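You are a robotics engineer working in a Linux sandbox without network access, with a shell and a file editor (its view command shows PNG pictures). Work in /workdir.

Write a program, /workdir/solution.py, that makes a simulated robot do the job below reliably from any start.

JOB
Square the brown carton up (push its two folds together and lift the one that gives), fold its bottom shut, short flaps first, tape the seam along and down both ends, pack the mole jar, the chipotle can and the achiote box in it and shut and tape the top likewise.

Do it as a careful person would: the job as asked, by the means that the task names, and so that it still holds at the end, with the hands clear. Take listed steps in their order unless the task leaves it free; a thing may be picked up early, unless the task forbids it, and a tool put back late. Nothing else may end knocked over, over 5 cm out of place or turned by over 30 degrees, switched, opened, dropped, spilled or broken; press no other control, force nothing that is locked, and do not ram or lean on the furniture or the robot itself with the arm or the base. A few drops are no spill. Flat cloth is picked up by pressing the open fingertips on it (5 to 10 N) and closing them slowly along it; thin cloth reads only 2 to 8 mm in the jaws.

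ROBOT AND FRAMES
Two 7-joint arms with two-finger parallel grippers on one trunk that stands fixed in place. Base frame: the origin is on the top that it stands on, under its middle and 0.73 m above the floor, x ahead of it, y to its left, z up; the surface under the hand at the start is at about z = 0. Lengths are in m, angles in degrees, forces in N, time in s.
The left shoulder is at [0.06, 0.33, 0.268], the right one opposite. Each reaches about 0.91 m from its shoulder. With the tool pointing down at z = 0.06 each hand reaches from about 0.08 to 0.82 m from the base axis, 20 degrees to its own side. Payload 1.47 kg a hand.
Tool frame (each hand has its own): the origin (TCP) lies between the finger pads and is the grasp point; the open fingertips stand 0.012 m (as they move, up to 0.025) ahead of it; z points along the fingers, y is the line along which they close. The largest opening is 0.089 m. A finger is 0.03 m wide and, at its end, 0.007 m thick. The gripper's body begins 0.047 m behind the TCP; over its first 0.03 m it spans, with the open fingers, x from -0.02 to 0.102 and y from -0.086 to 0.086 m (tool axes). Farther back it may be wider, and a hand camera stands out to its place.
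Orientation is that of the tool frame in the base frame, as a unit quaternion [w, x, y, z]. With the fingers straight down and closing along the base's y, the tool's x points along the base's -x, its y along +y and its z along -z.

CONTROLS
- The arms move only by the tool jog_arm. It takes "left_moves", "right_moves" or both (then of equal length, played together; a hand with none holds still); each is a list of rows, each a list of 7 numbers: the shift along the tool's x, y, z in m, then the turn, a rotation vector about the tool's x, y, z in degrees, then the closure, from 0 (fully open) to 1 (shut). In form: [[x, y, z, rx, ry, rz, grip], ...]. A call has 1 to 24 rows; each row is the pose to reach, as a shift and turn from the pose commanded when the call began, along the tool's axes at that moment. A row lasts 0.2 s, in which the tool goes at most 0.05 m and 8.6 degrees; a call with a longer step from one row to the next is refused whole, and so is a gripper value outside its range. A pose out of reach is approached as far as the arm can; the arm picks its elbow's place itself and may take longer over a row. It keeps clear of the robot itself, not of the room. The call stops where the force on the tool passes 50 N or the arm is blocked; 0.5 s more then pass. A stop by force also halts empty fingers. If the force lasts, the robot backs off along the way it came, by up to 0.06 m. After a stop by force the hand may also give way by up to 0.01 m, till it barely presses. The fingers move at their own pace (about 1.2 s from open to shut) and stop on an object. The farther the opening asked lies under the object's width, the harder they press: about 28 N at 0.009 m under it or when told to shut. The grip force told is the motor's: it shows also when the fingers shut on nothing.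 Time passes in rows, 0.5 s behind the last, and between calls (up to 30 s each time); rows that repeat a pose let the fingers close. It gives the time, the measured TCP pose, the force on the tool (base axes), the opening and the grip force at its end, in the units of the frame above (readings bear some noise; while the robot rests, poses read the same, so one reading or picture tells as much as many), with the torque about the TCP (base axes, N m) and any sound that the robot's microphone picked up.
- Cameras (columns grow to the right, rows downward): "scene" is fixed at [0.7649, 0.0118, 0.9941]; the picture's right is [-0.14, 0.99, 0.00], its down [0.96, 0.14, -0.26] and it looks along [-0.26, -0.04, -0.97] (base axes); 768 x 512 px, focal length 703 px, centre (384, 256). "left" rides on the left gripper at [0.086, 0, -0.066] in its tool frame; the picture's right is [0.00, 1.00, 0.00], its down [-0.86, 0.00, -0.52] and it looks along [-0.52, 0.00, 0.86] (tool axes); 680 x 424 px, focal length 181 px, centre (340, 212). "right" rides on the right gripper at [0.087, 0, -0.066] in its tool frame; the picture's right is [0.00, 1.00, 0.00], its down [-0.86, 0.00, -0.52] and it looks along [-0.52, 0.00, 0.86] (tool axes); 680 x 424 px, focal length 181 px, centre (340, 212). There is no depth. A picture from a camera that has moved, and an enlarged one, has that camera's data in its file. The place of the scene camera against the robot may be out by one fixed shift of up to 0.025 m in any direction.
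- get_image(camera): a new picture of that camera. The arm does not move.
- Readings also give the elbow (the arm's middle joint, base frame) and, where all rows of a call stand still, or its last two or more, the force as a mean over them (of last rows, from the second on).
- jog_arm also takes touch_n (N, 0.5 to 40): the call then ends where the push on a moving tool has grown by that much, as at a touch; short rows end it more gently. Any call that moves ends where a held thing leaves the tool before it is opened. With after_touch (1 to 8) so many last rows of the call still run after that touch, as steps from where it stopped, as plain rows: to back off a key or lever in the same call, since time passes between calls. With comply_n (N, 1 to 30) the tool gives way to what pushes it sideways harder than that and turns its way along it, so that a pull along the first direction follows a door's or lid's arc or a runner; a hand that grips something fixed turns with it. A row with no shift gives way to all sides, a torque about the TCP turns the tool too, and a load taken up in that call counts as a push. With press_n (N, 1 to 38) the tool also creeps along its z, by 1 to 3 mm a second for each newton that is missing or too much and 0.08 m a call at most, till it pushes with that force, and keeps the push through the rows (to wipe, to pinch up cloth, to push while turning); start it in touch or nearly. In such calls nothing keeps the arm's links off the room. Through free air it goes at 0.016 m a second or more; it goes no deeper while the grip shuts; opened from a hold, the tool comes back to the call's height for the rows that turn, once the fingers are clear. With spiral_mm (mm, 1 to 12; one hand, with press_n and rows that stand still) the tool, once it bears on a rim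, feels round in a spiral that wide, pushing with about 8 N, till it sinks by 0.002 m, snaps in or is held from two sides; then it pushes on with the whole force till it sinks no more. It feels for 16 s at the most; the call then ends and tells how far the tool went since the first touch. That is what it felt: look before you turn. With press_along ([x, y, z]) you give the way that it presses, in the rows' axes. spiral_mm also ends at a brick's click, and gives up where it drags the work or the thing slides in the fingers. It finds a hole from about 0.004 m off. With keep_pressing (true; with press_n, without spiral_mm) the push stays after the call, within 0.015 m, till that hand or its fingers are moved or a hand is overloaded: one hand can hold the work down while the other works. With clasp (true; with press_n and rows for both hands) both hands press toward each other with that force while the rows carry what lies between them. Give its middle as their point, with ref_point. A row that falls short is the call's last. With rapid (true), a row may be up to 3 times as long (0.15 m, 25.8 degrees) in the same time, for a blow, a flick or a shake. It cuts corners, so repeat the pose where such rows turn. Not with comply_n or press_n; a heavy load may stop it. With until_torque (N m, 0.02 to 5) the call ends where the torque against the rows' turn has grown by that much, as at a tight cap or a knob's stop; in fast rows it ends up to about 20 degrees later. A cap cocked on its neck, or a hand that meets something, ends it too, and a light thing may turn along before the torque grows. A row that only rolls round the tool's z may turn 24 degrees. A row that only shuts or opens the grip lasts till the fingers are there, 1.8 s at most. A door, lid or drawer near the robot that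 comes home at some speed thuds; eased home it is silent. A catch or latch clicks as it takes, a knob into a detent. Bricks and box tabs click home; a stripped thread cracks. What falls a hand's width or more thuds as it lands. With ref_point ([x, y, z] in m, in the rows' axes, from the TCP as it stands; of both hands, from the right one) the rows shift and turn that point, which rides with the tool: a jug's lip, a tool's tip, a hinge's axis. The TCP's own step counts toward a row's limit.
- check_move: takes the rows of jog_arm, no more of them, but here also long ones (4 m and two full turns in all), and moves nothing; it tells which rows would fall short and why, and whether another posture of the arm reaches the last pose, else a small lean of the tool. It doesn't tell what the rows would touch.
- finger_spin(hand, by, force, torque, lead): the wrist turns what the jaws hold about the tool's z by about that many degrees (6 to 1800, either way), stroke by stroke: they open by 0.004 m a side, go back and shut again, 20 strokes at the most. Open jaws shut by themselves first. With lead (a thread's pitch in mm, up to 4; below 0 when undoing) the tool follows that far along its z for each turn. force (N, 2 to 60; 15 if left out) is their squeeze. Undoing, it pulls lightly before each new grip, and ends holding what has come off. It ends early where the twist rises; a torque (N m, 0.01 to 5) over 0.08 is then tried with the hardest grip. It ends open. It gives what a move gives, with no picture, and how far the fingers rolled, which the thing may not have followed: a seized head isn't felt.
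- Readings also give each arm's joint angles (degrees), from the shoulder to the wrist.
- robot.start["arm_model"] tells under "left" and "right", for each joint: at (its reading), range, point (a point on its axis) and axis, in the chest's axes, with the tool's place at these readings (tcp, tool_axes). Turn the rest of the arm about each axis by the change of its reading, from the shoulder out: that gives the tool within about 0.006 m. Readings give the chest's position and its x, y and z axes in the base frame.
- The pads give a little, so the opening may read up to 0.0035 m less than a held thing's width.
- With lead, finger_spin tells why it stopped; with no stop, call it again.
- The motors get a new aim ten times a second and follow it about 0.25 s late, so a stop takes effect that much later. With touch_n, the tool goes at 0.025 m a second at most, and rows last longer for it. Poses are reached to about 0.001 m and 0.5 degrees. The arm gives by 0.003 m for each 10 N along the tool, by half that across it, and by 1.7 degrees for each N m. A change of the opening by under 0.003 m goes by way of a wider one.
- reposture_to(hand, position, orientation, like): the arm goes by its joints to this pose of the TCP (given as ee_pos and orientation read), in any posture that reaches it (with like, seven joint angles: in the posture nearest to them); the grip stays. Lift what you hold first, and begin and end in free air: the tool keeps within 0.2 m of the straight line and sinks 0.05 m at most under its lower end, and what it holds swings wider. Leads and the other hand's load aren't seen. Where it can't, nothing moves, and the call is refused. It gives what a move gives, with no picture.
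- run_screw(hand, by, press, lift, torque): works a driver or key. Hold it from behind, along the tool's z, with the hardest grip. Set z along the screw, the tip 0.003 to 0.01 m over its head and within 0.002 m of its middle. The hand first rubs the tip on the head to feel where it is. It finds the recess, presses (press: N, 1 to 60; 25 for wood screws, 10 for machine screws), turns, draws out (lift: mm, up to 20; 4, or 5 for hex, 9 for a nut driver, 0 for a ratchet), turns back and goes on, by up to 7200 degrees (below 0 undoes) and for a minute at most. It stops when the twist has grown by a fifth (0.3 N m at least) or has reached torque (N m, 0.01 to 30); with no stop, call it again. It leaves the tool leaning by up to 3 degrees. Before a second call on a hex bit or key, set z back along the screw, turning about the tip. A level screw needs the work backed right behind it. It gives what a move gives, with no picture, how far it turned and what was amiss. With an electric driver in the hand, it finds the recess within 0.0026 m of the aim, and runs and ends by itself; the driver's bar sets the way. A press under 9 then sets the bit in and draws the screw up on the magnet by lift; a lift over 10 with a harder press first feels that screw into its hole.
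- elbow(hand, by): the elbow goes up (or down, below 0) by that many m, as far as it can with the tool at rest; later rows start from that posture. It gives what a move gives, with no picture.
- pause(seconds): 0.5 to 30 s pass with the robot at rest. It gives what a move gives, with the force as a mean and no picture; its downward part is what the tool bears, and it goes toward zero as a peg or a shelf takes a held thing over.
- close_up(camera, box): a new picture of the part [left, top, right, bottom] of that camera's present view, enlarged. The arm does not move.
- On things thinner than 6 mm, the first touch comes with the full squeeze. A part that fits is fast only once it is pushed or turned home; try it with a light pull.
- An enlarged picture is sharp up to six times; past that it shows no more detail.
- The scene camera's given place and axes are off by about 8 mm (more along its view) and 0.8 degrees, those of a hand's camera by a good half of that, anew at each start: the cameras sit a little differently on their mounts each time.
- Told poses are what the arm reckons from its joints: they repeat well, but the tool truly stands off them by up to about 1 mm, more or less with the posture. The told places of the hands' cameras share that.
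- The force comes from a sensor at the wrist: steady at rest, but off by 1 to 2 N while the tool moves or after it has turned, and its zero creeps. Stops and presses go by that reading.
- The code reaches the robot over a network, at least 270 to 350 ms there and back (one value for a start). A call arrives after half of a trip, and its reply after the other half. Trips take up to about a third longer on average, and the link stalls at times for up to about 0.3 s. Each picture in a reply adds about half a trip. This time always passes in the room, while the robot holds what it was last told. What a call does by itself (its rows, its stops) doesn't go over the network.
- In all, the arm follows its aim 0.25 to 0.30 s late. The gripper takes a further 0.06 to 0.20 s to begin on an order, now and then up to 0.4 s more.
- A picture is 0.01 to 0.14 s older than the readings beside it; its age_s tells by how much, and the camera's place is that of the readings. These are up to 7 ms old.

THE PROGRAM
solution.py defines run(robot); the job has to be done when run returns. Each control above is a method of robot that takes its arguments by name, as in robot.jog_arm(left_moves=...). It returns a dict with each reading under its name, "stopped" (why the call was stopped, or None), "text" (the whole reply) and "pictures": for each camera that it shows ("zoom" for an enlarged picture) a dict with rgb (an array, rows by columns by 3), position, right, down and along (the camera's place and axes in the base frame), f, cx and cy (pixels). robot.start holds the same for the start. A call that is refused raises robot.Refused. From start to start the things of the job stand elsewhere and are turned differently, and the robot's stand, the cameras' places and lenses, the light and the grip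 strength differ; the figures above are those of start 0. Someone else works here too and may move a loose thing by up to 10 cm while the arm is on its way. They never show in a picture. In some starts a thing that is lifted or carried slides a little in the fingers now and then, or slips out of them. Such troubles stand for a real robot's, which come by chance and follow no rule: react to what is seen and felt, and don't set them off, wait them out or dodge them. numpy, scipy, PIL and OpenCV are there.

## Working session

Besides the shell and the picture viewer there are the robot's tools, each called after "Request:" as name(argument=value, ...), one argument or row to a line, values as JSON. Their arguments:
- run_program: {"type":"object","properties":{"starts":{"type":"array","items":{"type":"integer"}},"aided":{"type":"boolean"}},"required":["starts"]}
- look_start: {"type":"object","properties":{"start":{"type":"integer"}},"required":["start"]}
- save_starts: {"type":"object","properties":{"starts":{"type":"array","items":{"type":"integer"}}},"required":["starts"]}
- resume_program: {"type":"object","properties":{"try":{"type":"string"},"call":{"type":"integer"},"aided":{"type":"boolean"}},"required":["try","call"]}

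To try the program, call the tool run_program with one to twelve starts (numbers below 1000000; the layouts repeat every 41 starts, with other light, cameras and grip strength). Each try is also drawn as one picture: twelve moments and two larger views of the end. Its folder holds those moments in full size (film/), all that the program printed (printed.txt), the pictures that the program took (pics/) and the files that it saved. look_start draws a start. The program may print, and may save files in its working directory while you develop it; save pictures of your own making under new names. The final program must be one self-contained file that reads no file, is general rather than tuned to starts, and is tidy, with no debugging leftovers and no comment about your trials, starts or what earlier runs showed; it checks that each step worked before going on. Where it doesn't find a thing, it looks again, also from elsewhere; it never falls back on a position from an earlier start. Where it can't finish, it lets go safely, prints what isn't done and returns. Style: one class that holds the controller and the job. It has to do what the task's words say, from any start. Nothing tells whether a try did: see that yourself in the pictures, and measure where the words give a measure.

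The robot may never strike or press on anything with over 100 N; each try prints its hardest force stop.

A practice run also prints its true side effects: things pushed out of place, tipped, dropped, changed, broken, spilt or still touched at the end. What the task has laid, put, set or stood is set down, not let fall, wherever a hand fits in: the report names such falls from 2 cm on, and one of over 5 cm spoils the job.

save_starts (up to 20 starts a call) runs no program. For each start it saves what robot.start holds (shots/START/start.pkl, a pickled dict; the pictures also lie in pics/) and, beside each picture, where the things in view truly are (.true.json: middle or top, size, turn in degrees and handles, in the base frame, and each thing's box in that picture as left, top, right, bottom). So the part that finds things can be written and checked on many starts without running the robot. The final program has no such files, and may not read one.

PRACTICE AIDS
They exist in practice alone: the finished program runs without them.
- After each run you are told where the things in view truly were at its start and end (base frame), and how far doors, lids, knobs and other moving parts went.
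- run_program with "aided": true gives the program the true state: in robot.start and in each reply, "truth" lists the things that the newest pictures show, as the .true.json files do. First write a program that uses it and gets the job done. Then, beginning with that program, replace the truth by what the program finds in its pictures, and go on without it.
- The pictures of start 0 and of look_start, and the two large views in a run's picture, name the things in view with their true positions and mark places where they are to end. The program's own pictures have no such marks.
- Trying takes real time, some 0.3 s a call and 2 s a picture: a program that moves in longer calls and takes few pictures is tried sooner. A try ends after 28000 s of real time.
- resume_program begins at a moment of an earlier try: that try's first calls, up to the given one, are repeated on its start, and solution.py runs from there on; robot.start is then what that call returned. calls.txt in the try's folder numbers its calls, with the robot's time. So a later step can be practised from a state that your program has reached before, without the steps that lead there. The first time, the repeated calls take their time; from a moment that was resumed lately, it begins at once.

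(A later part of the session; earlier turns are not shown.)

Request:
run_program(
  starts=[27],
  aided=true,
)

```text
start 27: the program ran to its end; ended at 43 s after 32 calls; force stops 0; side effects: none; picture: runs/006_start27/film.png
truly, at the start (base frame, m): mole jar middle [0.476, 0.28, 0.038], turned -104.0 degrees; brown carton inside top [0.575, -0.16, 0.089], turned 90.0 degrees; chipotle can middle [0.389, 0.319, 0.027], turned -122.0 degrees; achiote box middle [0.302, 0.358, 0.019], turned -110.0 degrees; carton leaflet middle [0.22, -0.075, 0.133], turned 90.0 degrees; brown carton left top flap middle [0.44, -0.195, 0.009], turned to 0.0 degrees (shut 90.0, open 0.0); brown carton front top flap middle [0.436, -0.16, 0.002], turned to 0.0 degrees (shut 90.0, open 0.0); brown carton back top flap middle [0.436, 0.01, 0.012], turned to 0.0 degrees (shut 90.0, open 0.0); brown carton left wall middle [0.53, -0.195, 0.009], turned to 2.0 degrees (shut 90.0, open 0.0); aluminum tray middle [0.389, 0.319, 0.007], turned -114.0 degrees; brown carton back wall middle [0.53, 0.01, 0.012], turned to 178.0 degrees (shut 90.0, open 0.0); brown carton left bottom flap middle [0.62, -0.195, 0.009], turned to 0.0 degrees (shut 90.0, open 0.0); brown carton front bottom flap middle [0.624, -0.16, 0.002], turned to 0.0 degrees (shut 90.0, open 0.0); brown carton back bottom flap middle [0.624, 0.01, 0.012], turned to 0.0 degrees (shut 90.0, open 0.0); red tape gun middle [0.511, -0.415, 0.029], turned -180.0 degrees
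truly, at the end (base frame, m): mole jar middle [0.476, 0.28, 0.038], turned -104.0 degrees; brown carton inside top [0.575, -0.16, 0.089], turned 90.0 degrees; chipotle can middle [0.389, 0.319, 0.027], turned -122.0 degrees; achiote box middle [0.302, 0.358, 0.019], turned -110.0 degrees; brown carton left wall middle [0.53, -0.195, 0.009], turned to 2.0 degrees (shut 90.0, open 0.0); brown carton left top flap middle [0.44, -0.195, 0.009], turned to 0.0 degrees (shut 90.0, open 0.0); brown carton front top flap middle [0.436, -0.16, 0.002], turned to 0.0 degrees (shut 90.0, open 0.0); brown carton left bottom flap middle [0.62, -0.195, 0.009], turned to 0.0 degrees (shut 90.0, open 0.0); brown carton front bottom flap middle [0.624, -0.16, 0.002], turned to 0.0 degrees (shut 90.0, open 0.0); brown carton back wall middle [0.53, 0.01, 0.012], turned to 178.0 degrees (shut 90.0, open 0.0); brown carton back top flap middle [0.436, 0.01, 0.012], turned to 0.0 degrees (shut 90.0, open 0.0); brown carton right wall middle [0.53, 0.045, 0.005], turned to 2.0 degrees (shut 90.0, open 0.0); brown carton back bottom flap middle [0.624, 0.01, 0.012], turned to 0.0 degrees (shut 90.0, open 0.0); brown carton right top flap middle [0.44, 0.045, 0.005], turned to -0.0 degrees (shut 90.0, open 0.0); brown carton right bottom flap middle [0.62, 0.045, 0.005], turned to -0.0 degrees (shut 90.0, open 0.0); carton leaflet middle [0.22, -0.075, 0.133], turned 90.0 degrees
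truly, parts that move: brown carton left top flap turns from 90 (shut) to 0 (open) degrees: 0 at the start, 0 to 0 on the way, 0 at the end; brown carton front top flap turns from 90 (shut) to 0 (open) degrees: 0 at the start, 0 to 0 on the way, 0 at the end; brown carton back top flap turns from 90 (shut) to 0 (open) degrees: 0 at the start, 0 to 0 on the way, 0 at the end; brown carton left wall turns from 90 (shut) to 0 (open) degrees: 2 at the start, 2 to 2 on the way, 2 at the end; brown carton back wall turns from 90 (shut) to 0 (open) degrees: 178 at the start, 178 to 178 on the way, 178 at the end; brown carton left bottom flap turns from 90 (shut) to 0 (open) degrees: 0 at the start, 0 to 0 on the way, 0 at the end; brown carton front bottom flap turns from 90 (shut) to 0 (open) degrees: 0 at the start, 0 to 0 on the way, 0 at the end; brown carton back bottom flap turns from 90 (shut) to 0 (open) degrees: 0 at the start, 0 to 0 on the way, 0 at the end
1, 0.821, 0.0]
right_wrist_force: [0.2, -0.5, -0.1]
right_mean force: [0.09, -0.31, 0.08]
right_torque: [0.07, 0.04, 0.0]
right_gripper_width: 0.0889
right_gripper_force: 0.0
right_joint angles: [157.4, -95.4, -39.9, 98.7, -88.3, 140.2, -175.4]
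right_elbow: [0.346, -0.412, 0.2799]
right joints allow a turn about the tool's z of: [350.0, 0.0]
chest position: [-0.0002, 0.0002, 0.2681]
chest axes: [[1.0, 0.0, 0.0], [0.0, 1.0, 0.0], [0.0, 0.0, 1.0]]
hardest press of base, trunk or arm so far: 63 N
stops so far: 1
stopped: stopped in row 2 (left hand): the arm was blocked (forearm on something outside); the commanded pose is now the measured one
stopped: stopped in row 2 (left hand): the arm was blocked (forearm on something outside); the commanded pose is now the measured one
stopped: stopped in row 3 (left hand): the arm was blocked (forearm on something outside); the commanded pose is now the measured one
left [0.502  0.1706 0.3168] [-0.1  0.4  0.3]
short right 0.008682741502543978 0.7025860942971597 
right [ 0.4979 -0.1526  0.217 ] [-0.5  0.1 -0.1]
r t=31 {'lewa': 2.0, 'leto': 0.0, 'frto': 0.0, 'lebo': 0.0, 'frbo': 0.0, 'bawa': 178.0, 'bato': 0.0, 'riwa': 2.0, 'babo': 0.0, 'rito': -0.0, 'ribo': -0.0} [0.575, -0.16, 0.089] 90.0 FL [-0.1  0.2  0.3] FR [-0.5 -0.2  0.1]
0.022 t=36 {'lewa': 2.0, 'leto': 0.0, 'frto': 0.0, 'lebo': 0.0, 'frbo': 0.0, 'bawa': 178.0, 'bato': 0.0, 'riwa': 2.0, 'babo': 0.0, 'rito': -0.0, 'ribo': -0.0} [0.575, -0.16, 0.089] 90.0 FL [0.2 0.  0. ] FR [-0.3 -0.2  0.2]
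0.018 t=37 {'lewa': 2.0, 'leto': 0.0, 'frto': 0.0, 'lebo': 0.0, 'frbo': 0.0, 'bawa': 178.0, 'bato': 0.0, 'riwa': 2.0, 'babo': 0.0, 'rito': -0.0, 'ribo': -0.0} [0.575, -0.16, 0.089] 90.0 FL [-0.3  0.1  0.2] FR [-0.3 -0.1  0.5]
0.016 t=39 {'lewa': 2.0, 'leto': 0.0, 'frto': 0.0, 'lebo': 0.0, 'frbo': 0.0, 'bawa': 178.0, 'bato': 0.0, 'riwa': 2.0, 'babo': 0.0, 'rito': -0.0, 'ribo': -0.0} [0.575, -0.16, 0.089] 90.0 FL [-0.3  0.1  0. ] FR [-0.3 -0.2  0.2]
0.014 t=41 {'lewa': 2.0, 'leto': 0.0, 'frto': 0.0, 'lebo': 0.0, 'frbo': 0.0, 'bawa': 178.0, 'bato': 0.0, 'riwa': 2.0, 'babo': 0.0, 'rito': -0.0, 'ribo': -0.0} [0.575, -0.16, 0.089] 90.0 FL [-0.1  0.3  0.1] FR [-0.2 -0.1  0.2]
0.012 t=43 {'lewa': 2.0, 'leto': 0.0, 'frto': 0.0, 'lebo': 0.0, 'frbo': 0.0, 'bawa': 178.0, 'bato': 0.0, 'riwa': 2.0, 'babo': 0.0, 'rito': -0.0, 'ribo': -0.0} [0.575, -0.16, 0.089] 90.0 FL [ 0.2 -0.2  0. ] FR [-0.2  0.1  0. ]
{'left': array([0.53  , 0.142 , 0.3188]), 'right': array([ 0.4979, -0.1356,  0.219 ])}
```

```bash
cd /workdir; R=$(ls -d runs/* | tail -1); python3 mont.py 2 760 $R/pics/*zoom.png $(ls $R/pics/*scene.png | tail -1); head -30 $R/printed.txt; tail -1 $R/calls.txt
```

```text
[ 0.53 -0.28  0.  ] [ 0.53 -0.04  0.  ] [0.53 0.13 0.  ]
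stopped: stopped in row 11 (left hand): the arm was blocked (forearm on something outside); the commanded pose is now the measured one
short right 0.0012124355652982043 20.366480723776203 
time: 15.7
left_ee_pos: [0.4995, 0.1642, 0.3092]
left_orientation: [0.197, 0.482, 0.835, -0.178]
left_wrist_force: [-0.4, -0.3, -0.5]
left_mean force: [-0.44, -0.38, -0.36]
left_torque: [0.02, -0.07, 0.02]
left_gripper_width: 0.0889
left_gripper_force: 0.1
left_joint angles: [118.1, -90.2, -56.2, 120.6, -66.9, 88.2, -175.5]
left_elbow: [0.236, 0.5681, 0.2959]
right_ee_pos: [0.4997, -0.1507, 0.2989]
right_orientation: [0.001, -0.571, 0.821, 0.0]
right_wrist_force: [0.2, -0.5, -0.1]
right_mean force: [0.09, -0.31, 0.08]
right_torque: [0.07, 0.04, 0.0]
right_gripper_width: 0.0889
right_gripper_force: 0.0
right_joint angles: [157.4, -95.4, -39.9, 98.7, -88.3, 140.2, -175.4]
right_elbow: [0.346, -0.412, 0.2799]
right joints allow a turn about the tool's z of: [350.0, 0.0]
chest position: [-0.0002, 0.0002, 0.2681]
chest axes: [[1.0, 0.0, 0.0], [0.0, 1.0, 0.0], [0.0, 0.0, 1.0]]
hardest press of base, trunk or arm so far: 63 N
stops so far: 1
stopped: stopped in row 2 (left hand): the arm was blocked (forearm on something outside); the commanded pose is now the measured one
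stopped: stopped in row 2 (left hand): the arm was blocked (forearm on something outside); the commanded pose is now the measured one
stopped: stopped in row 3 (left hand): the arm was blocked (forearm on something outside); the commanded pose is now the measured one
32 43.0 s get_image
```

View /tmp/m.png

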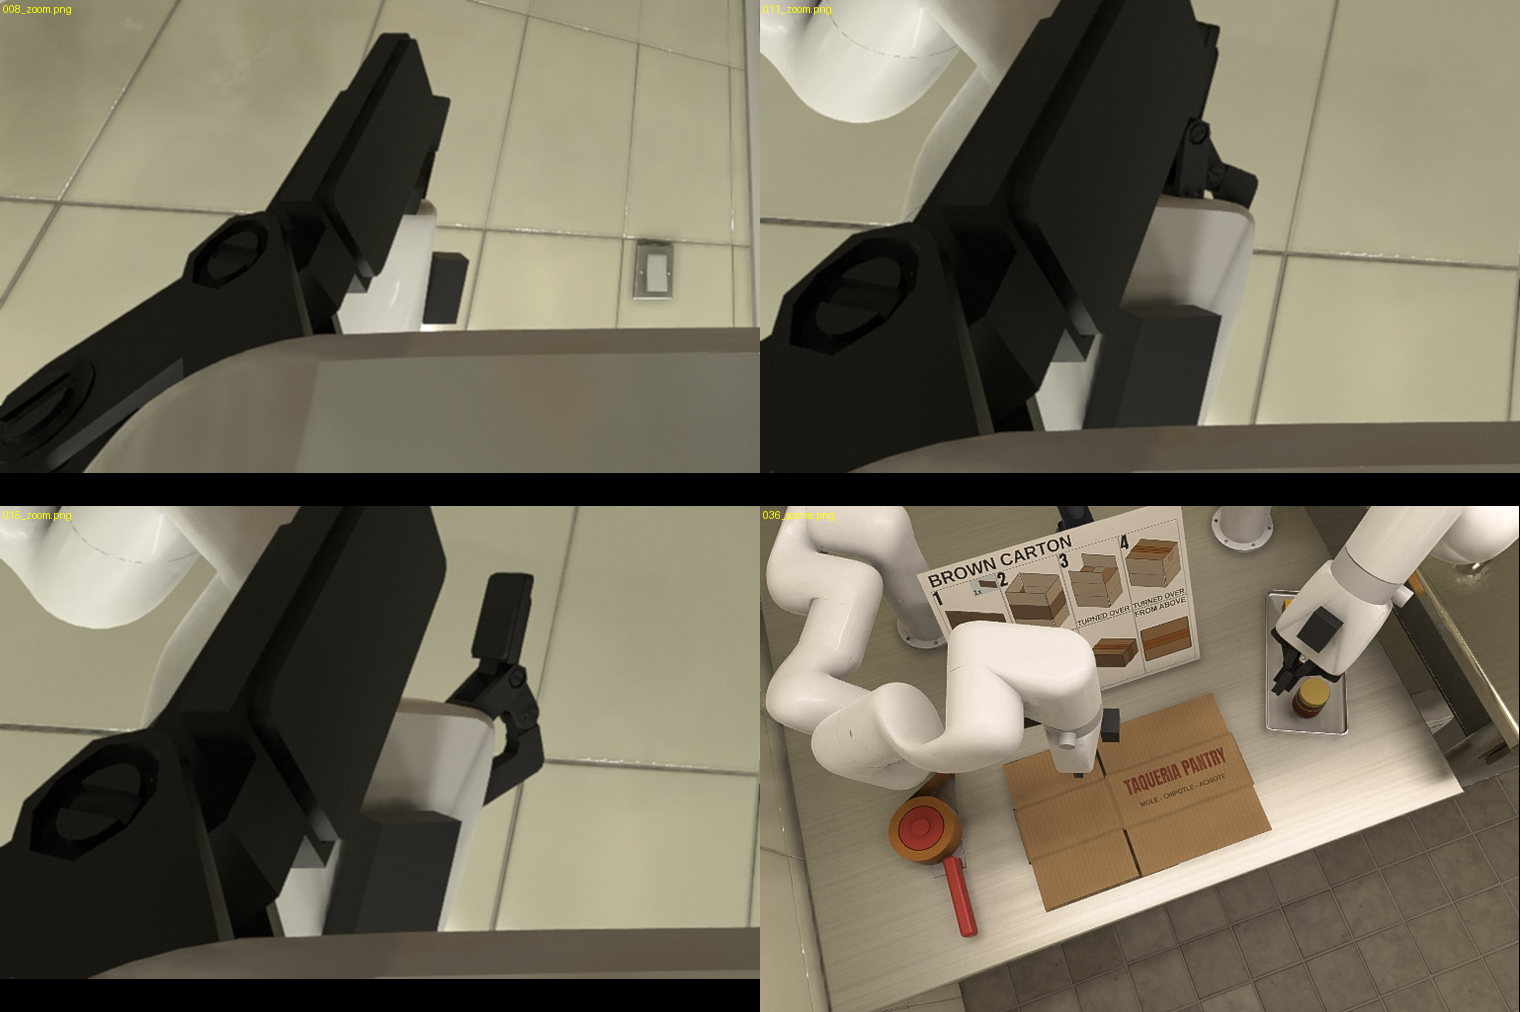

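```bash
cd /workdir; cat >> dev/lib.py <<'E'

def skew(v): return np.array([[0,-v[2],v[1]],[v[2],0,-v[0]],[-v[1],v[0],0.]])
class Arm:
    def __init__(s,m,chest=(0,0,.268)):
        s.at=np.array(m['at']); s.lim=np.array(m['range']); s.pt=np.array(m['point'])+chest
        s.ax=np.array([unit(a) for a in m['axis']]); s.tcp=np.array(m['tcp'])+chest
        s.R0=Rot.from_matrix(np.array(m['tool_axes']).T).as_matrix()
        s.K=np.array([skew(a) for a in s.ax]); s.K2=s.K@s.K
    def fk(s,q):
        t=np.radians(q-s.at); Rs=np.eye(3)+np.sin(t)[:,None,None]*s.K+(1-np.cos(t))[:,None,None]*s.K2
        R=np.eye(3); p=np.zeros(3); P=np.empty((7,3)); A=np.empty((7,3))
        for i in range(7):
            P[i]=R@s.pt[i]+p; A[i]=R@s.ax[i]; R=R@Rs[i]; p=P[i]-R@s.pt[i]
        return R@s.tcp+p,R@s.R0,P,A
    def ik(s,q,p,R,n=30,W=None):
        q=np.array(q,float); W=np.ones(7) if W is None else W
        for _ in range(n):
            p0,R0,P,A=s.fk(q); e=np.r_[p-p0,Rot.from_matrix(R@R0.T).as_rotvec()]
            if np.abs(e).max()<1e-4: break
            J=np.vstack([np.cross(A,p0-P).T,A.T])
            dq=np.degrees((W*J).T@np.linalg.solve((J*W)@J.T+1e-5*np.eye(6),e))
            q=np.clip(q+dq*min(1,15/np.abs(dq).max()),*s.lim.T)
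        return q,np.abs(e).max()
class Log:
    def __init__(s,r): s._r=r; s.start=r.start; s.Refused=r.Refused; s.f=open('log.pkl','wb'); s.n=0; s.put('start',{},r.start)
    def put(s,n,k,o): pickle.dump((n,k,{a:b for a,b in o.items() if a!='pictures'}),s.f); s.f.flush()
    def __getattr__(s,n):
        def f(**k):
            o=getattr(s._r,n)(**k); s.n+=1; s.put(n,k,o); return o
        return f
def readlog(d):
    f=open(d+'/log.pkl','rb'); L=[]
    try:
        while 1: L.append(pickle.load(f))
    except EOFError: return L
E
cat > /tmp/t.py <<'E'
import sys; sys.path.insert(0,'/workdir/dev')
from lib import *
d=pickle.load(open('/workdir/shots/0/start.pkl','rb'))
for h in HANDS:
    A=Arm(d['arm_model'][h]); print(h,*A.fk(np.zeros(7)),sep='\n')
q=A.at.copy(); p,R=A.fk(q)[:2]
for p1,R1 in [([0.50,-0.46,0.16],frame([0,0,-1],[-1,0,0])),([0.50,-0.2,0.25],frame([0,0,-1],[-1,0,0])),([0.50,-0.1,0.25],frame([0,0,-1],[0,1,0])),([0.47,-0.07,0.2],frame([-.4,0.08,-1],[1,-0.2,0]))]:
    w=np.radians(rotvec(R.T@R1))
    for t in np.linspace(0,1,30): q,e=A.ik(q,p+(p1-p)*t,R@Rot.from_rotvec(w*t).as_matrix())
    p,R=np.array(p1),R1; print(q,e)
for s in range(0,41,4):
    d=pickle.load(open(f'/workdir/shots/{s}/start.pkl','rb'))
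    print(s,[(np.round(d[h+'_ee_pos'],2).tolist(),np.round(d[h+'_joint angles']).astype(int).tolist()) for h in HANDS], np.abs(Arm(d['arm_model']['left']).R0-q2R(d['left_orientation'])).max().round(3))
E
python3 /tmp/t.py
```

```text
left
[-0.041   0.33    1.1503]
[[-1.      0.0001 -0.    ]
 [-0.0001 -1.     -0.0001]
 [-0.     -0.0001  1.    ]]
[[ 0.06    0.33    0.268 ]
 [ 0.06    0.33    0.268 ]
 [ 0.06    0.33    0.5611]
 [ 0.1125  0.33    0.5611]
 [ 0.035   0.33    0.9035]
 [ 0.035   0.33    0.9035]
 [-0.041   0.33    1.0005]]
[[ 0.      0.     -1.    ]
 [ 0.      1.      0.    ]
 [ 0.     -0.     -1.    ]
 [-0.      1.      0.    ]
 [ 0.0001  0.     -1.    ]
 [-0.      1.      0.    ]
 [ 0.      0.0001 -1.    ]]
right
[-0.0409 -0.33    1.1504]
[[-1.      0.0002  0.0002]
 [-0.0002 -1.     -0.0001]
 [ 0.0002 -0.0001  1.    ]]
[[ 0.06   -0.33    0.268 ]
 [ 0.06   -0.33    0.268 ]
 [ 0.06   -0.33    0.5611]
 [ 0.1125 -0.33    0.561 ]
 [ 0.035  -0.33    0.9036]
 [ 0.035  -0.33    0.9036]
 [-0.0409 -0.33    1.0006]]
[[ 0.      0.      1.    ]
 [ 0.0001  1.      0.    ]
 [ 0.      0.      1.    ]
 [-0.0001  1.     -0.    ]
 [ 0.0002 -0.      1.    ]
 [-0.0002  1.      0.0001]
 [ 0.0002 -0.0001  1.    ]]
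[  83.8481  -48.8814  -85.8668  121.6538  -51.9458   72.6073 -158.9845] 2.460634435097475e-08
[ 110.2408  -34.8748  -78.2003  114.3587  -35.1307   76.5903 -136.2073] 9.865838931020683e-08
[ 138.5357  -14.2194 -104.8526  107.7933  -14.7287   69.1321  -51.417 ] 6.053505458954533e-05
[ 165.1572  -25.5378 -130.8777   97.4364   -3.4793   81.368    46.3762] 1.502814460762661e-07
0 [([0.45, 0.12, 0.29], [40, -7, -11, 115, -2, 72, -150]), ([0.45, -0.26, 0.28], [88, -40, -60, 122, -34, 82, -140])] 0.001
4 [([0.43, 0.18, 0.27], [73, -23, -44, 125, -16, 72, -143]), ([0.36, -0.15, 0.35], [61, -26, -23, 120, -10, 85, -139])] 0.0
8 [([0.41, 0.22, 0.32], [37, -24, -16, 124, -6, 79, -156]), ([0.44, -0.14, 0.29], [83, -17, -50, 117, -14, 74, -142])] 0.0
12 [([0.42, 0.2, 0.29], [64, -25, -37, 126, -15, 75, -146]), ([0.4, -0.23, 0.27], [84, -43, -51, 130, -32, 82, -133])] 0.001
16 [([0.34, 0.62, 0.35], [-62, -16, 14, 112, 4, 83, 130]), ([0.37, -0.12, 0.32], [55, -21, -17, 122, -6, 78, -140])] 0.0
20 [([0.4, 0.24, 0.37], [84, -42, -45, 116, -28, 96, -135]), ([0.39, -0.07, 0.35], [37, -12, 2, 109, 0, 83, -141])] 0.001
24 [([0.38, 0.09, 0.33], [44, -15, -6, 115, -2, 80, -141]), ([0.34, -0.2, 0.35], [60, -37, -24, 126, -14, 88, -139])] 0.001
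28 [([0.35, 0.18, 0.35], [66, -35, -27, 123, -15, 88, -136]), ([0.36, -0.14, 0.31], [59, -26, -22, 126, -10, 78, -139])] 0.0
32 [([0.42, 0.19, 0.3], [39, -19, -16, 124, -5, 74, -155]), ([0.37, -0.13, 0.34], [61, -23, -22, 119, -9, 83, -139])] 0.001
36 [([0.42, 0.2, 0.3], [76, -28, -45, 123, -20, 78, -141]), ([0.43, -0.33, 0.3], [58, -32, -46, 124, -22, 80, -159])] 0.001
40 [([0.35, 0.17, 0.37], [61, -31, -23, 120, -12, 89, -139]), ([0.42, -0.19, 0.27], [81, -30, -50, 127, -23, 74, -139])] 0.001
```

```bash
cd /workdir; cat >> dev/lib.py <<'E'
_d=pickle.load(open('/workdir/shots/0/start.pkl','rb'))
ARM={h:Arm(_d['arm_model'][h]) for h in HANDS}
def nominal(h,p,R,pref=None):
    A=ARM[h]; sg=-1 if h=='left' else 1; p=np.array(p,float)
    w=p-.25*R[:,2]; az=np.degrees(np.arctan2(w[1]-A.pt[0][1],w[0]-.06)); best=None
    for q5 in (0,-90,90):
      for q7 in (-120,0,120):
        q=V(sg*az,10,0,100,q5,70,q7)
        for k in range(6):
            q,e=A.ik(q,p,R,60,V(1,1,.02,1,1,1,1))
            if k<5: q[2]*=.3
        c=e*1e4+abs(q[2])+.3*abs(q[4])+.1*abs(q[6])
        if best is None or c<best[0]: best=(c,q,e)
    return best[1]
def R2q(R):
    q=Rot.from_matrix(R).as_quat(); return [float(q[3]),*map(float,q[:3])]
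def repost(b,h,p,R,q=None):
    q=nominal(h,p,R) if q is None else q
    b.o=b.r.reposture_to(hand=h,position=list(map(float,p)),orientation=R2q(R),like=list(map(float,q))); b.sync(h)
    if b.o['stopped'] or np.abs(q-b.o[h+'_joint angles']).max()>5: print('repost',h,q.round(),b.o[h+'_joint angles'],b.o['stopped'])
E
cat > solution.py <<'E'
import sys; sys.path.insert(0,'/workdir/dev')
from lib import *
def run(robot):
    b=B(Log(robot))
    T=b.truth(('scene',))
    bw=T['back wall']; a=unit(bw['axis']); u=np.cross(UP,a)
    C=np.array(bw['pivot']); C[2]=0; A=C-0.41*u; Bp=C-0.17*u
    RL=frame(-UP,u); RR=frame(-UP,-u)
    b.move(left=([.5,.25,.3],None,0),right=([.5,-.2,.3],None,1))
    repost(b,'right',[.5,-.2,.2],frame(-UP,a))
    repost(b,'left',[.5,.1,.4],RL)
    b.zoom('left',[.5,-.2,.32],.16)
    b.go('right',None,RR)
    b.zoom('left',[.5,-.2,.26],.1)
    b.go('right',g=0)
    b.zoom('left',[.5,-.2,.26],.1)
    b.move(left=(C+.035*u+.1*UP,RL,1),right=(A-.035*u+.1*UP,RR,1))
    for h in HANDS:
        b.go(h,b.p[h]-.06*UP)
        b.go(h,b.p[h]-.03*UP,step=.002,touch_n=3); print(h,b.p[h],b.F(h))
        b.go(h,b.p[h]+.003*UP)
    b.go('right',b.p['right']+.02*u,step=.005); b.show('r')
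    z0=b.p['left'][2]
    for d in (.016,.012,.008,.004,0):
        b.go('left',C+d*u+z0*UP,step=.001,touch_n=4); b.show(d)
        if b.o['stopped']: break
    print(b.p)
E
```

```text
(no output)
```

Request:
run_program(
  starts=[27],
  aided=true,
)

```text
start 27: the program ran to its end; ended at 55 s after 31 calls; force stops 0; side effects: pantry box is still touched; pantry box right is still touched; pantry box back is still touched; pantry box left is still touched; picture: runs/007_start27/film.png
truly, at the start (base frame, m): mole jar middle [0.476, 0.28, 0.038], turned -104.0 degrees; brown carton inside top [0.575, -0.16, 0.089], turned 90.0 degrees; chipotle can middle [0.389, 0.319, 0.027], turned -122.0 degrees; achiote box middle [0.302, 0.358, 0.019], turned -110.0 degrees; carton leaflet middle [0.22, -0.075, 0.133], turned 90.0 degrees; brown carton left top flap middle [0.44, -0.195, 0.009], turned to 0.0 degrees (shut 90.0, open 0.0); brown carton front top flap middle [0.436, -0.16, 0.002], turned to 0.0 degrees (shut 90.0, open 0.0); brown carton back top flap middle [0.436, 0.01, 0.012], turned to 0.0 degrees (shut 90.0, open 0.0); brown carton left wall middle [0.53, -0.195, 0.009], turned to 2.0 degrees (shut 90.0, open 0.0); aluminum tray middle [0.389, 0.319, 0.007], turned -114.0 degrees; brown carton back wall middle [0.53, 0.01, 0.012], turned to 178.0 degrees (shut 90.0, open 0.0); brown carton left bottom flap middle [0.62, -0.195, 0.009], turned to 0.0 degrees (shut 90.0, open 0.0); brown carton front bottom flap middle [0.624, -0.16, 0.002], turned to 0.0 degrees (shut 90.0, open 0.0); brown carton back bottom flap middle [0.624, 0.01, 0.012], turned to 0.0 degrees (shut 90.0, open 0.0); red tape gun middle [0.511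, -0.415, 0.029], turned -180.0 degrees
truly, at the end (base frame, m): brown carton middle [0.53, -0.167, 0.002], turned 90.0 degrees; mole jar middle [0.476, 0.28, 0.038], turned -104.0 degrees; brown carton inside top [0.575, -0.168, 0.089], turned 90.0 degrees; chipotle can middle [0.389, 0.319, 0.027], turned -122.0 degrees; achiote box middle [0.302, 0.358, 0.019], turned -110.0 degrees; brown carton left wall middle [0.53, -0.203, 0.009], turned to 2.0 degrees (shut 90.0, open 0.0); red tape gun middle [0.511, -0.415, 0.029], turned -180.0 degrees; brown carton left bottom flap middle [0.62, -0.203, 0.009], turned to 0.0 degrees (shut 90.0, open 0.0); brown carton left top flap middle [0.44, -0.202, 0.009], turned to 0.0 degrees (shut 90.0, open 0.0); brown carton back wall middle [0.531, 0.002, 0.012], turned to 178.0 degrees (shut 90.0, open 0.0); brown carton back bottom flap middle [0.625, 0.002, 0.012], turned to 0.0 degrees (shut 90.0, open 0.0); brown carton back top flap middle [0.437, 0.003, 0.012], turned to 0.0 degrees (shut 90.0, open 0.0); brown carton front bottom flap middle [0.624, -0.168, 0.002], turned to 0.0 degrees (shut 90.0, open 0.0); brown carton front top flap middle [0.436, -0.167, 0.002], turned to 0.0 degrees (shut 90.0, open 0.0); aluminum tray middle [0.389, 0.319, 0.007], turned -114.0 degrees; carton leaflet middle [0.22, -0.075, 0.133], turned 90.0 degrees
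truly, parts that move: brown carton left top flap turns from 90 (shut) to 0 (open) degrees: 0 at the start, 0 to 0 on the way, 0 at the end; brown carton front top flap turns from 90 (shut) to 0 (open) degrees: 0 at the start, 0 to 0 on the way, 0 at the end; brown carton back top flap turns from 90 (shut) to 0 (open) degrees: 0 at the start, 0 to 0 on the way, 0 at the end; brown carton left wall turns from 90 (shut) to 0 (open) degrees: 2 at the start, 2 to 2 on the way, 2 at the end; brown carton back wall turns from 90 (shut) to 0 (open) degrees: 178 at the start, 178 to 178 on the way, 178 at the end; brown carton left bottom flap turns from 90 (shut) to 0 (open) degrees: 0 at the start, 0 to 0 on the way, 0 at the end; brown carton front bottom flap turns from 90 (shut) to 0 (open) degrees: 0 at the start, 0 to 0 on the way, 0 at the end; brown carton back bottom flap turns from 90 (shut) to 0 (open) degrees: 0 at the start, 0 to 0 on the way, 0 at the end
repost right [ 16.  -0.   0. 122.  -0.  58.  16.] [46.9, -0.4, -30.4, 122.2, -0.2, 58.1, 16.6] None
repost left [ 28.   6.   0.  82.   0.  93. 118.] [34.2, 5.6, -7.1, 82.1, 0.6, 92.3, 117.0] None
stopped: stopped in row 11 (left hand): the force on the tool changed by as much as was asked; the commanded pose now lies on the row's line, as far along as the tool got
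left [0.5296 0.1648 0.0237] [-0.1  0.5  0.8]
stopped: stopped in row 10 (right hand): the force on the tool changed by as much as was asked; the commanded pose now lies on the row's line, as far along as the tool got
right [ 0.5296 -0.3152  0.0246] [-0.3 -0.1  0.7]
r t=40 {'lewa': 2.0, 'leto': 0.0, 'lebo': 0.0, 'bawa': 178.0, 'frto': 0.0, 'frbo': 0.0, 'babo': 0.0, 'bato': 0.0} [0.575, -0.16, 0.089] 90.0 FL [ 0.6 -0.1  0. ] FR [-0.1 -0.2 -0.2]
0.016 t=45 {'lewa': 2.0, 'leto': 0.0, 'bawa': 178.0, 'lebo': 0.0, 'babo': 0.0, 'bato': 0.0, 'frto': 0.0, 'frbo': 0.0} [0.575, -0.16, 0.089] 90.0 FL [-0.1  0.   0. ] FR [ 0.1  0.1 -0.3]
0.012 t=47 {'lewa': 2.0, 'lebo': 0.0, 'leto': 0.0, 'bawa': 178.0, 'babo': 0.0, 'bato': 0.0, 'frbo': 0.0, 'frto': 0.0} [0.574, -0.162, 0.089] 90.0 FL [-0.2  2.5  0.3] FR [ 0.3 -1.8  0.2]
0.008 t=50 {'lewa': 2.0, 'lebo': 0.0, 'leto': 0.0, 'bawa': 178.0, 'babo': 0.0, 'bato': 0.0, 'frbo': 0.0, 'frto': 0.0} [0.575, -0.164, 0.089] 90.0 FL [0.3 5.4 0.6] FR [ 0.2 -5.4  0.3]
0.004 t=52 {'lewa': 2.0, 'lebo': 0.0, 'leto': 0.0, 'bawa': 178.0, 'babo': 0.0, 'bato': 0.0, 'frbo': 0.0, 'frto': 0.0} [0.575, -0.166, 0.089] 90.0 FL [-0.1  8.7  1.3] FR [-0.4 -7.   0.8]
0 t=54 {'lewa': 2.0, 'lebo': 0.0, 'leto': 0.0, 'bawa': 178.0, 'babo': 0.0, 'bato': 0.0, 'frbo': 0.0, 'frto': 0.0} [0.575, -0.168, 0.089] 90.0 FL [ 0.5 10.7  1.7] FR [ 0.  -9.1  0.8]
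{'left': array([0.53  , 0.13  , 0.0267]), 'right': array([ 0.5296, -0.2952,  0.0276])}
```

```bash
cd /workdir; R=$(ls -d runs/* | tail -1); python3 mont.py 2 700 $R/pics/*zoom.png $(ls $R/pics/*scene.png | tail -1);  tail -1 $R/calls.txt
```

```text
31 54.6 s get_image
```

View /tmp/m.png

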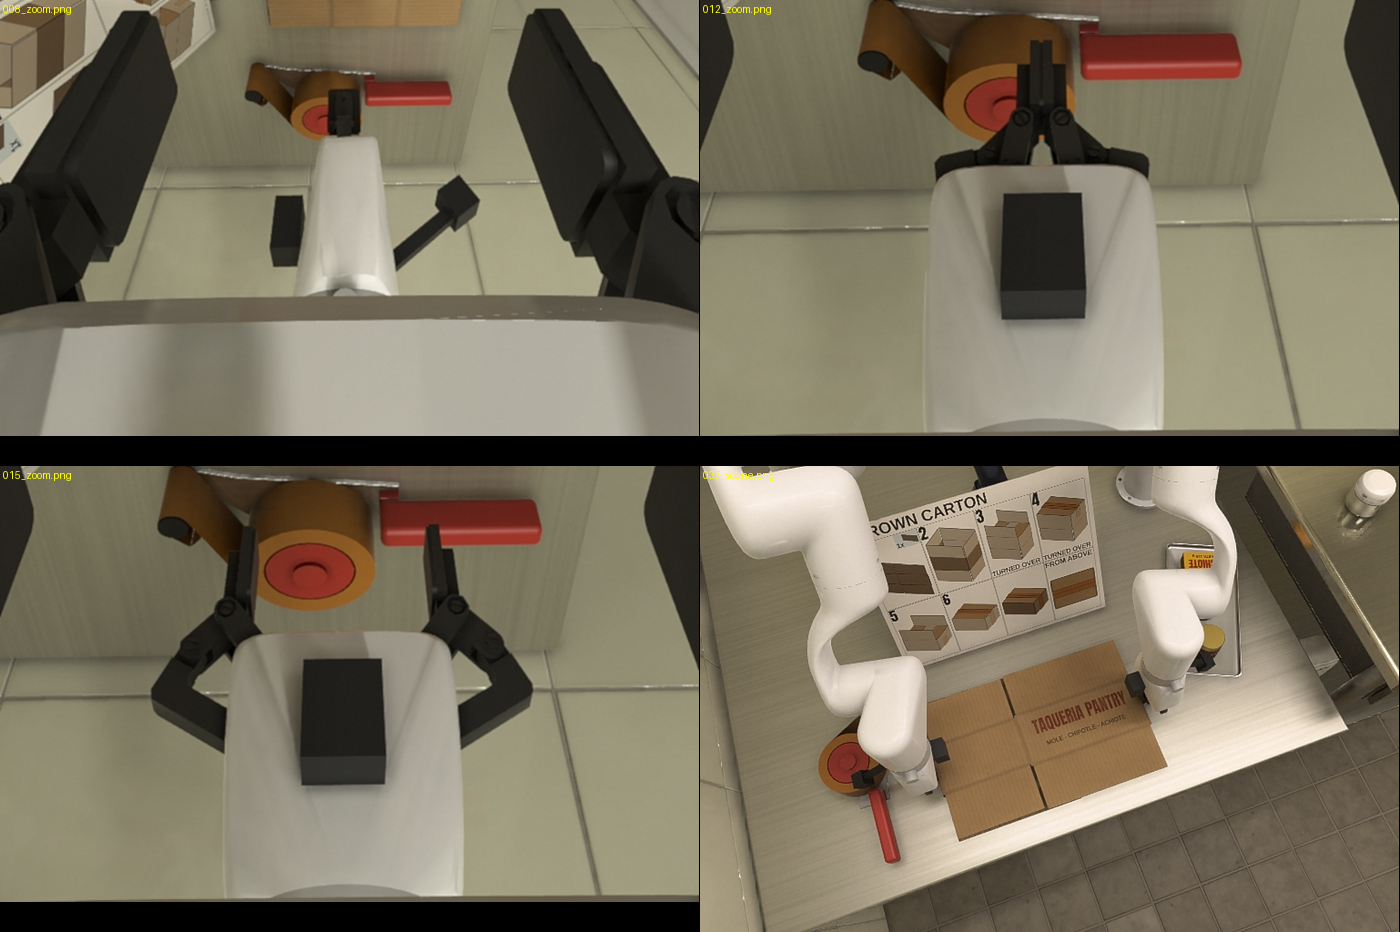

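```bash
cd /workdir; sed -i "s/print('stopped:',s.o\['stopped'\])/print('stopped:',s.o['stopped'][8:95])/" dev/lib.py; cat > solution.py <<'E'
import sys; sys.path.insert(0,'/workdir/dev')
from lib import *
def run(robot):
    b=B(Log(robot)); b.g={h:1 for h in HANDS}
    b.p={'left': V(0.53  , 0.13  , 0.0267), 'right': V( 0.5296, -0.2952,  0.0276)}
    u=V(0,1,0); b.R={'left':frame(-UP,u),'right':frame(-UP,-u)}
    p0=b.p['left'].copy(); r0=b.p['right']-.025*UP; RR=b.R['right']
    def P(f): return p0+.17*((np.cos(np.radians(f))-1)*u+(np.sin(np.radians(f))-.035)*UP)+u*np.interp(f,[2,10,30],[0,0,.011])-UP*np.interp(f,[2,30,90],[0,0,.012])
    def Rr(f):
        R=rot([1,0,0],np.interp(f,[30,80],[0,28]))@RR
        return (r0-.025*R[:,2]+UP*np.interp(f,[30,80],[0,.004]),R)
    last=2
    for f in (6,12,20,30,45,60,75,90):
        fs=np.linspace(last,f,5)[1:]; last=f
        b.move(left=[(P(x),) for x in fs],right=[Rr(x) for x in fs]); b.show(f)
    for k in range(4):
        b.go('left',b.p['left']+.012*u,step=.004); b.show('back')
E
```

```text
(no output)
```

Request:
resume_program(
  try="007_start27",
  call=30,
  aided=true,
)

```text
start 27: the program ran to its end; ended at 82 s after 24 calls; force stops 0; side effects: pantry box right is still touched; pantry box left is still touched; tape gun is still touched; picture: runs/008_start27/film.png
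truly, at the start (base frame, m): mole jar middle [0.476, 0.28, 0.038], turned -104.0 degrees; brown carton inside top [0.575, -0.16, 0.089], turned 90.0 degrees; chipotle can middle [0.389, 0.319, 0.027], turned -122.0 degrees; achiote box middle [0.302, 0.358, 0.019], turned -110.0 degrees; carton leaflet middle [0.22, -0.075, 0.133], turned 90.0 degrees; brown carton left top flap middle [0.44, -0.195, 0.009], turned to 0.0 degrees (shut 90.0, open 0.0); brown carton front top flap middle [0.436, -0.16, 0.002], turned to 0.0 degrees (shut 90.0, open 0.0); brown carton back top flap middle [0.436, 0.01, 0.012], turned to 0.0 degrees (shut 90.0, open 0.0); brown carton left wall middle [0.53, -0.195, 0.009], turned to 2.0 degrees (shut 90.0, open 0.0); aluminum tray middle [0.389, 0.319, 0.007], turned -114.0 degrees; brown carton back wall middle [0.53, 0.01, 0.012], turned to 178.0 degrees (shut 90.0, open 0.0); brown carton left bottom flap middle [0.62, -0.195, 0.009], turned to 0.0 degrees (shut 90.0, open 0.0); brown carton front bottom flap middle [0.624, -0.16, 0.002], turned to 0.0 degrees (shut 90.0, open 0.0); brown carton back bottom flap middle [0.624, 0.01, 0.012], turned to 0.0 degrees (shut 90.0, open 0.0); red tape gun middle [0.511, -0.415, 0.029], turned -180.0 degrees
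truly, at the end (base frame, m): brown carton middle [0.531, -0.164, 0.014], turned 90.0 degrees; mole jar middle [0.476, 0.28, 0.038], turned -104.0 degrees; brown carton inside top [0.576, -0.173, 0.1], turned 90.0 degrees; chipotle can middle [0.389, 0.319, 0.027], turned -122.0 degrees; achiote box middle [0.302, 0.358, 0.019], turned -110.0 degrees; brown carton left wall middle [0.532, -0.264, 0.086], turned to 69.5 degrees (shut 90.0, open 0.0); brown carton right wall middle [0.53, -0.022, 0.11], turned to 69.5 degrees (shut 90.0, open 0.0); brown carton left bottom flap middle [0.622, -0.264, 0.086], turned to 0.0 degrees (shut 90.0, open 0.0); brown carton left top flap middle [0.442, -0.265, 0.086], turned to 0.0 degrees (shut 90.0, open 0.0); brown carton right top flap middle [0.44, -0.022, 0.11], turned to -0.2 degrees (shut 90.0, open 0.0); brown carton right bottom flap middle [0.62, -0.021, 0.11], turned to -0.2 degrees (shut 90.0, open 0.0); red tape gun middle [0.514, -0.419, 0.029], turned 180.0 degrees; brown carton back wall middle [0.531, -0.122, 0.182], turned to 110.5 degrees (shut 90.0, open 0.0); brown carton back top flap middle [0.437, -0.122, 0.182], turned to 0.1 degrees (shut 90.0, open 0.0); brown carton back bottom flap middle [0.625, -0.121, 0.182], turned to 0.1 degrees (shut 90.0, open 0.0); brown carton front bottom flap middle [0.625, -0.164, 0.014], turned to 0.5 degrees (shut 90.0, open 0.0)
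truly, parts that move: brown carton left top flap turns from 90 (shut) to 0 (open) degrees: 0 at the start, 0 to 0 on the way, 0 at the end; brown carton front top flap turns from 90 (shut) to 0 (open) degrees: 0 at the start, 0 to 0.6 on the way, 0.6 at the end; brown carton back top flap turns from 90 (shut) to 0 (open) degrees: 0 at the start, 0 to 0.1 on the way, 0.1 at the end; brown carton left wall turns from 90 (shut) to 0 (open) degrees: 2 at the start, 2 to 89.4 on the way, 69.5 at the end; brown carton back wall turns from 90 (shut) to 0 (open) degrees: 178 at the start, 90.6 to 178 on the way, 110.5 at the end; brown carton left bottom flap turns from 90 (shut) to 0 (open) degrees: 0 at the start, 0 to 0 on the way, 0 at the end; brown carton front bottom flap turns from 90 (shut) to 0 (open) degrees: 0 at the start, 0 to 0.5 on the way, 0.5 at the end; brown carton back bottom flap turns from 90 (shut) to 0 (open) degrees: 0 at the start, 0 to 0.1 on the way, 0.1 at the end
0.0, 'bawa': 178.0, 'frbo': 0.0, 'frto': 0.0, 'babo': 0.0, 'bato': 0.0} [0.575, -0.175, 0.096] 90.0 FL [ 0.  11.1 -0.1] FR [ -0.3 -10.8   0.4]
short right 0.010904127658827149 1.2289960426506301 
20 t=60 {'lewa': 2.0, 'leto': 0.0, 'lebo': 0.0, 'bawa': 178.0, 'frto': 0.0, 'frbo': 0.0, 'babo': 0.0, 'bato': 0.0} [0.575, -0.184, 0.103] 90.0 FL [ 0.1 16.4  1.8] FR [  0.2 -15.7   0.3]
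short left 0.010473620125311162 0.9790254963742643 
30 t=63 {'lewa': 2.1, 'lebo': 0.0, 'leto': 0.0, 'bawa': 177.9, 'frbo': 0.0, 'frto': 0.0, 'babo': 0.0, 'bato': 0.0} [0.575, -0.187, 0.11] 90.0 FL [ 0.1 25.   4.2] FR [ -0.2 -25.    1.4]
short left 0.015448673406689187 1.321520799304265 
short right 0.009259840177768429 0.6780381639422738 
45 t=65 {'lewa': 59.4, 'lebo': 0.0, 'leto': 0.0, 'rito': -0.2, 'ribo': -0.2, 'bawa': 120.6, 'bato': 0.1, 'babo': 0.1, 'frbo': 0.5, 'frto': 0.6} [0.573, -0.149, 0.091] 91.0 FL [ 0.8  2.5 -2.4] FR [ 0.4 -1.8 -0.3]
60 t=67 {'lewa': 57.9, 'riwa': 57.9, 'lebo': 0.0, 'leto': 0.0, 'rito': -0.2, 'ribo': -0.2, 'bawa': 122.1, 'bato': 0.1, 'babo': 0.1, 'frbo': 0.5} [0.574, -0.168, 0.1] 90.0 FL [-0.1  2.   0.2] FR [-0.2 -1.4  0.6]
75 t=70 {'lewa': 72.7, 'riwa': 72.7, 'lebo': 0.0, 'leto': 0.0, 'rito': -0.2, 'ribo': -0.2, 'bawa': 107.3, 'bato': 0.1, 'babo': 0.1, 'frbo': 0.5} [0.575, -0.168, 0.1] 90.0 FL [0.  1.5 0.5] FR [-3.4  1.3 11.2]
short right 0.009169388173294681 2.368455848023583 
90 t=72 {'lewa': 89.4, 'riwa': 89.4, 'lebo': 0.0, 'leto': 0.0, 'rito': -0.2, 'ribo': -0.2, 'bawa': 90.6, 'bato': 0.1, 'babo': 0.1, 'frbo': 0.5, 'frto': 0.6} [0.575, -0.166, 0.099] 91.0 FL [0.2 1.9 0.5] FR [-0.8 -0.1 14.8]
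back t=74 {'lewa': 84.2, 'riwa': 84.2, 'lebo': 0.0, 'leto': 0.0, 'rito': -0.2, 'ribo': -0.2, 'bawa': 95.8, 'bato': 0.1, 'babo': 0.1, 'frbo': 0.5, 'frto': 0.6} [0.576, -0.167, 0.099] 90.0 FL [0.1 1.2 0.3] FR [-1.2 -0.2 15.3]
back t=77 {'lewa': 79.5, 'riwa': 79.5, 'lebo': 0.0, 'leto': 0.0, 'rito': -0.2, 'ribo': -0.2, 'bawa': 100.5, 'bato': 0.1, 'babo': 0.1, 'frbo': 0.5, 'frto': 0.6} [0.576, -0.169, 0.099] 90.0 FL [0.  1.4 0.2] FR [-1.   0.3 15.5]
back t=79 {'lewa': 74.5, 'riwa': 74.5, 'lebo': 0.0, 'leto': 0.0, 'rito': -0.2, 'ribo': -0.2, 'bawa': 105.5, 'bato': 0.1, 'babo': 0.1, 'frbo': 0.5} [0.576, -0.171, 0.1] 90.0 FL [ 0.1  0.8 -0.3] FR [-0.9  0.3 15.6]
back t=81 {'lewa': 69.5, 'riwa': 69.5, 'lebo': 0.0, 'leto': 0.0, 'rito': -0.2, 'ribo': -0.2, 'bawa': 110.5, 'bato': 0.1, 'babo': 0.1, 'frbo': 0.5} [0.576, -0.173, 0.1] 90.0 FL [0.3 0.7 0.1] FR [-0.7  0.5 15.1]
```

```bash
cd /workdir; R=$(ls -d runs/* | tail -1); python3 mont.py 4 450 $(ls $R/pics/*scene.png | tail -12); head -4 $R/printed.txt; tail -1 $R/calls.txt
```

```text
6 t=56 {'lewa': 2.0, 'lebo': 0.0, 'leto': 0.0, 'bawa': 178.0, 'babo': 0.0, 'bato': 0.0, 'frbo': 0.0, 'frto': 0.0} [0.575, -0.171, 0.092] 90.0 FL [ 0.3 10.7 -0.6] FR [ -0.3 -10.4   0.5]
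short left 0.008249347236457535 1.134532819715869 
12 t=58 {'lewa': 2.0, 'lebo': 0.0, 'leto': 0.0, 'bawa': 178.0, 'frbo': 0.0, 'frto': 0.0, 'babo': 0.0, 'bato': 0.0} [0.575, -0.175, 0.096] 90.0 FL [ 0.  11.1 -0.1] FR [ -0.3 -10.8   0.4]
short right 0.010904127658827149 1.2289960426506301 
54 81.8 s get_image
```

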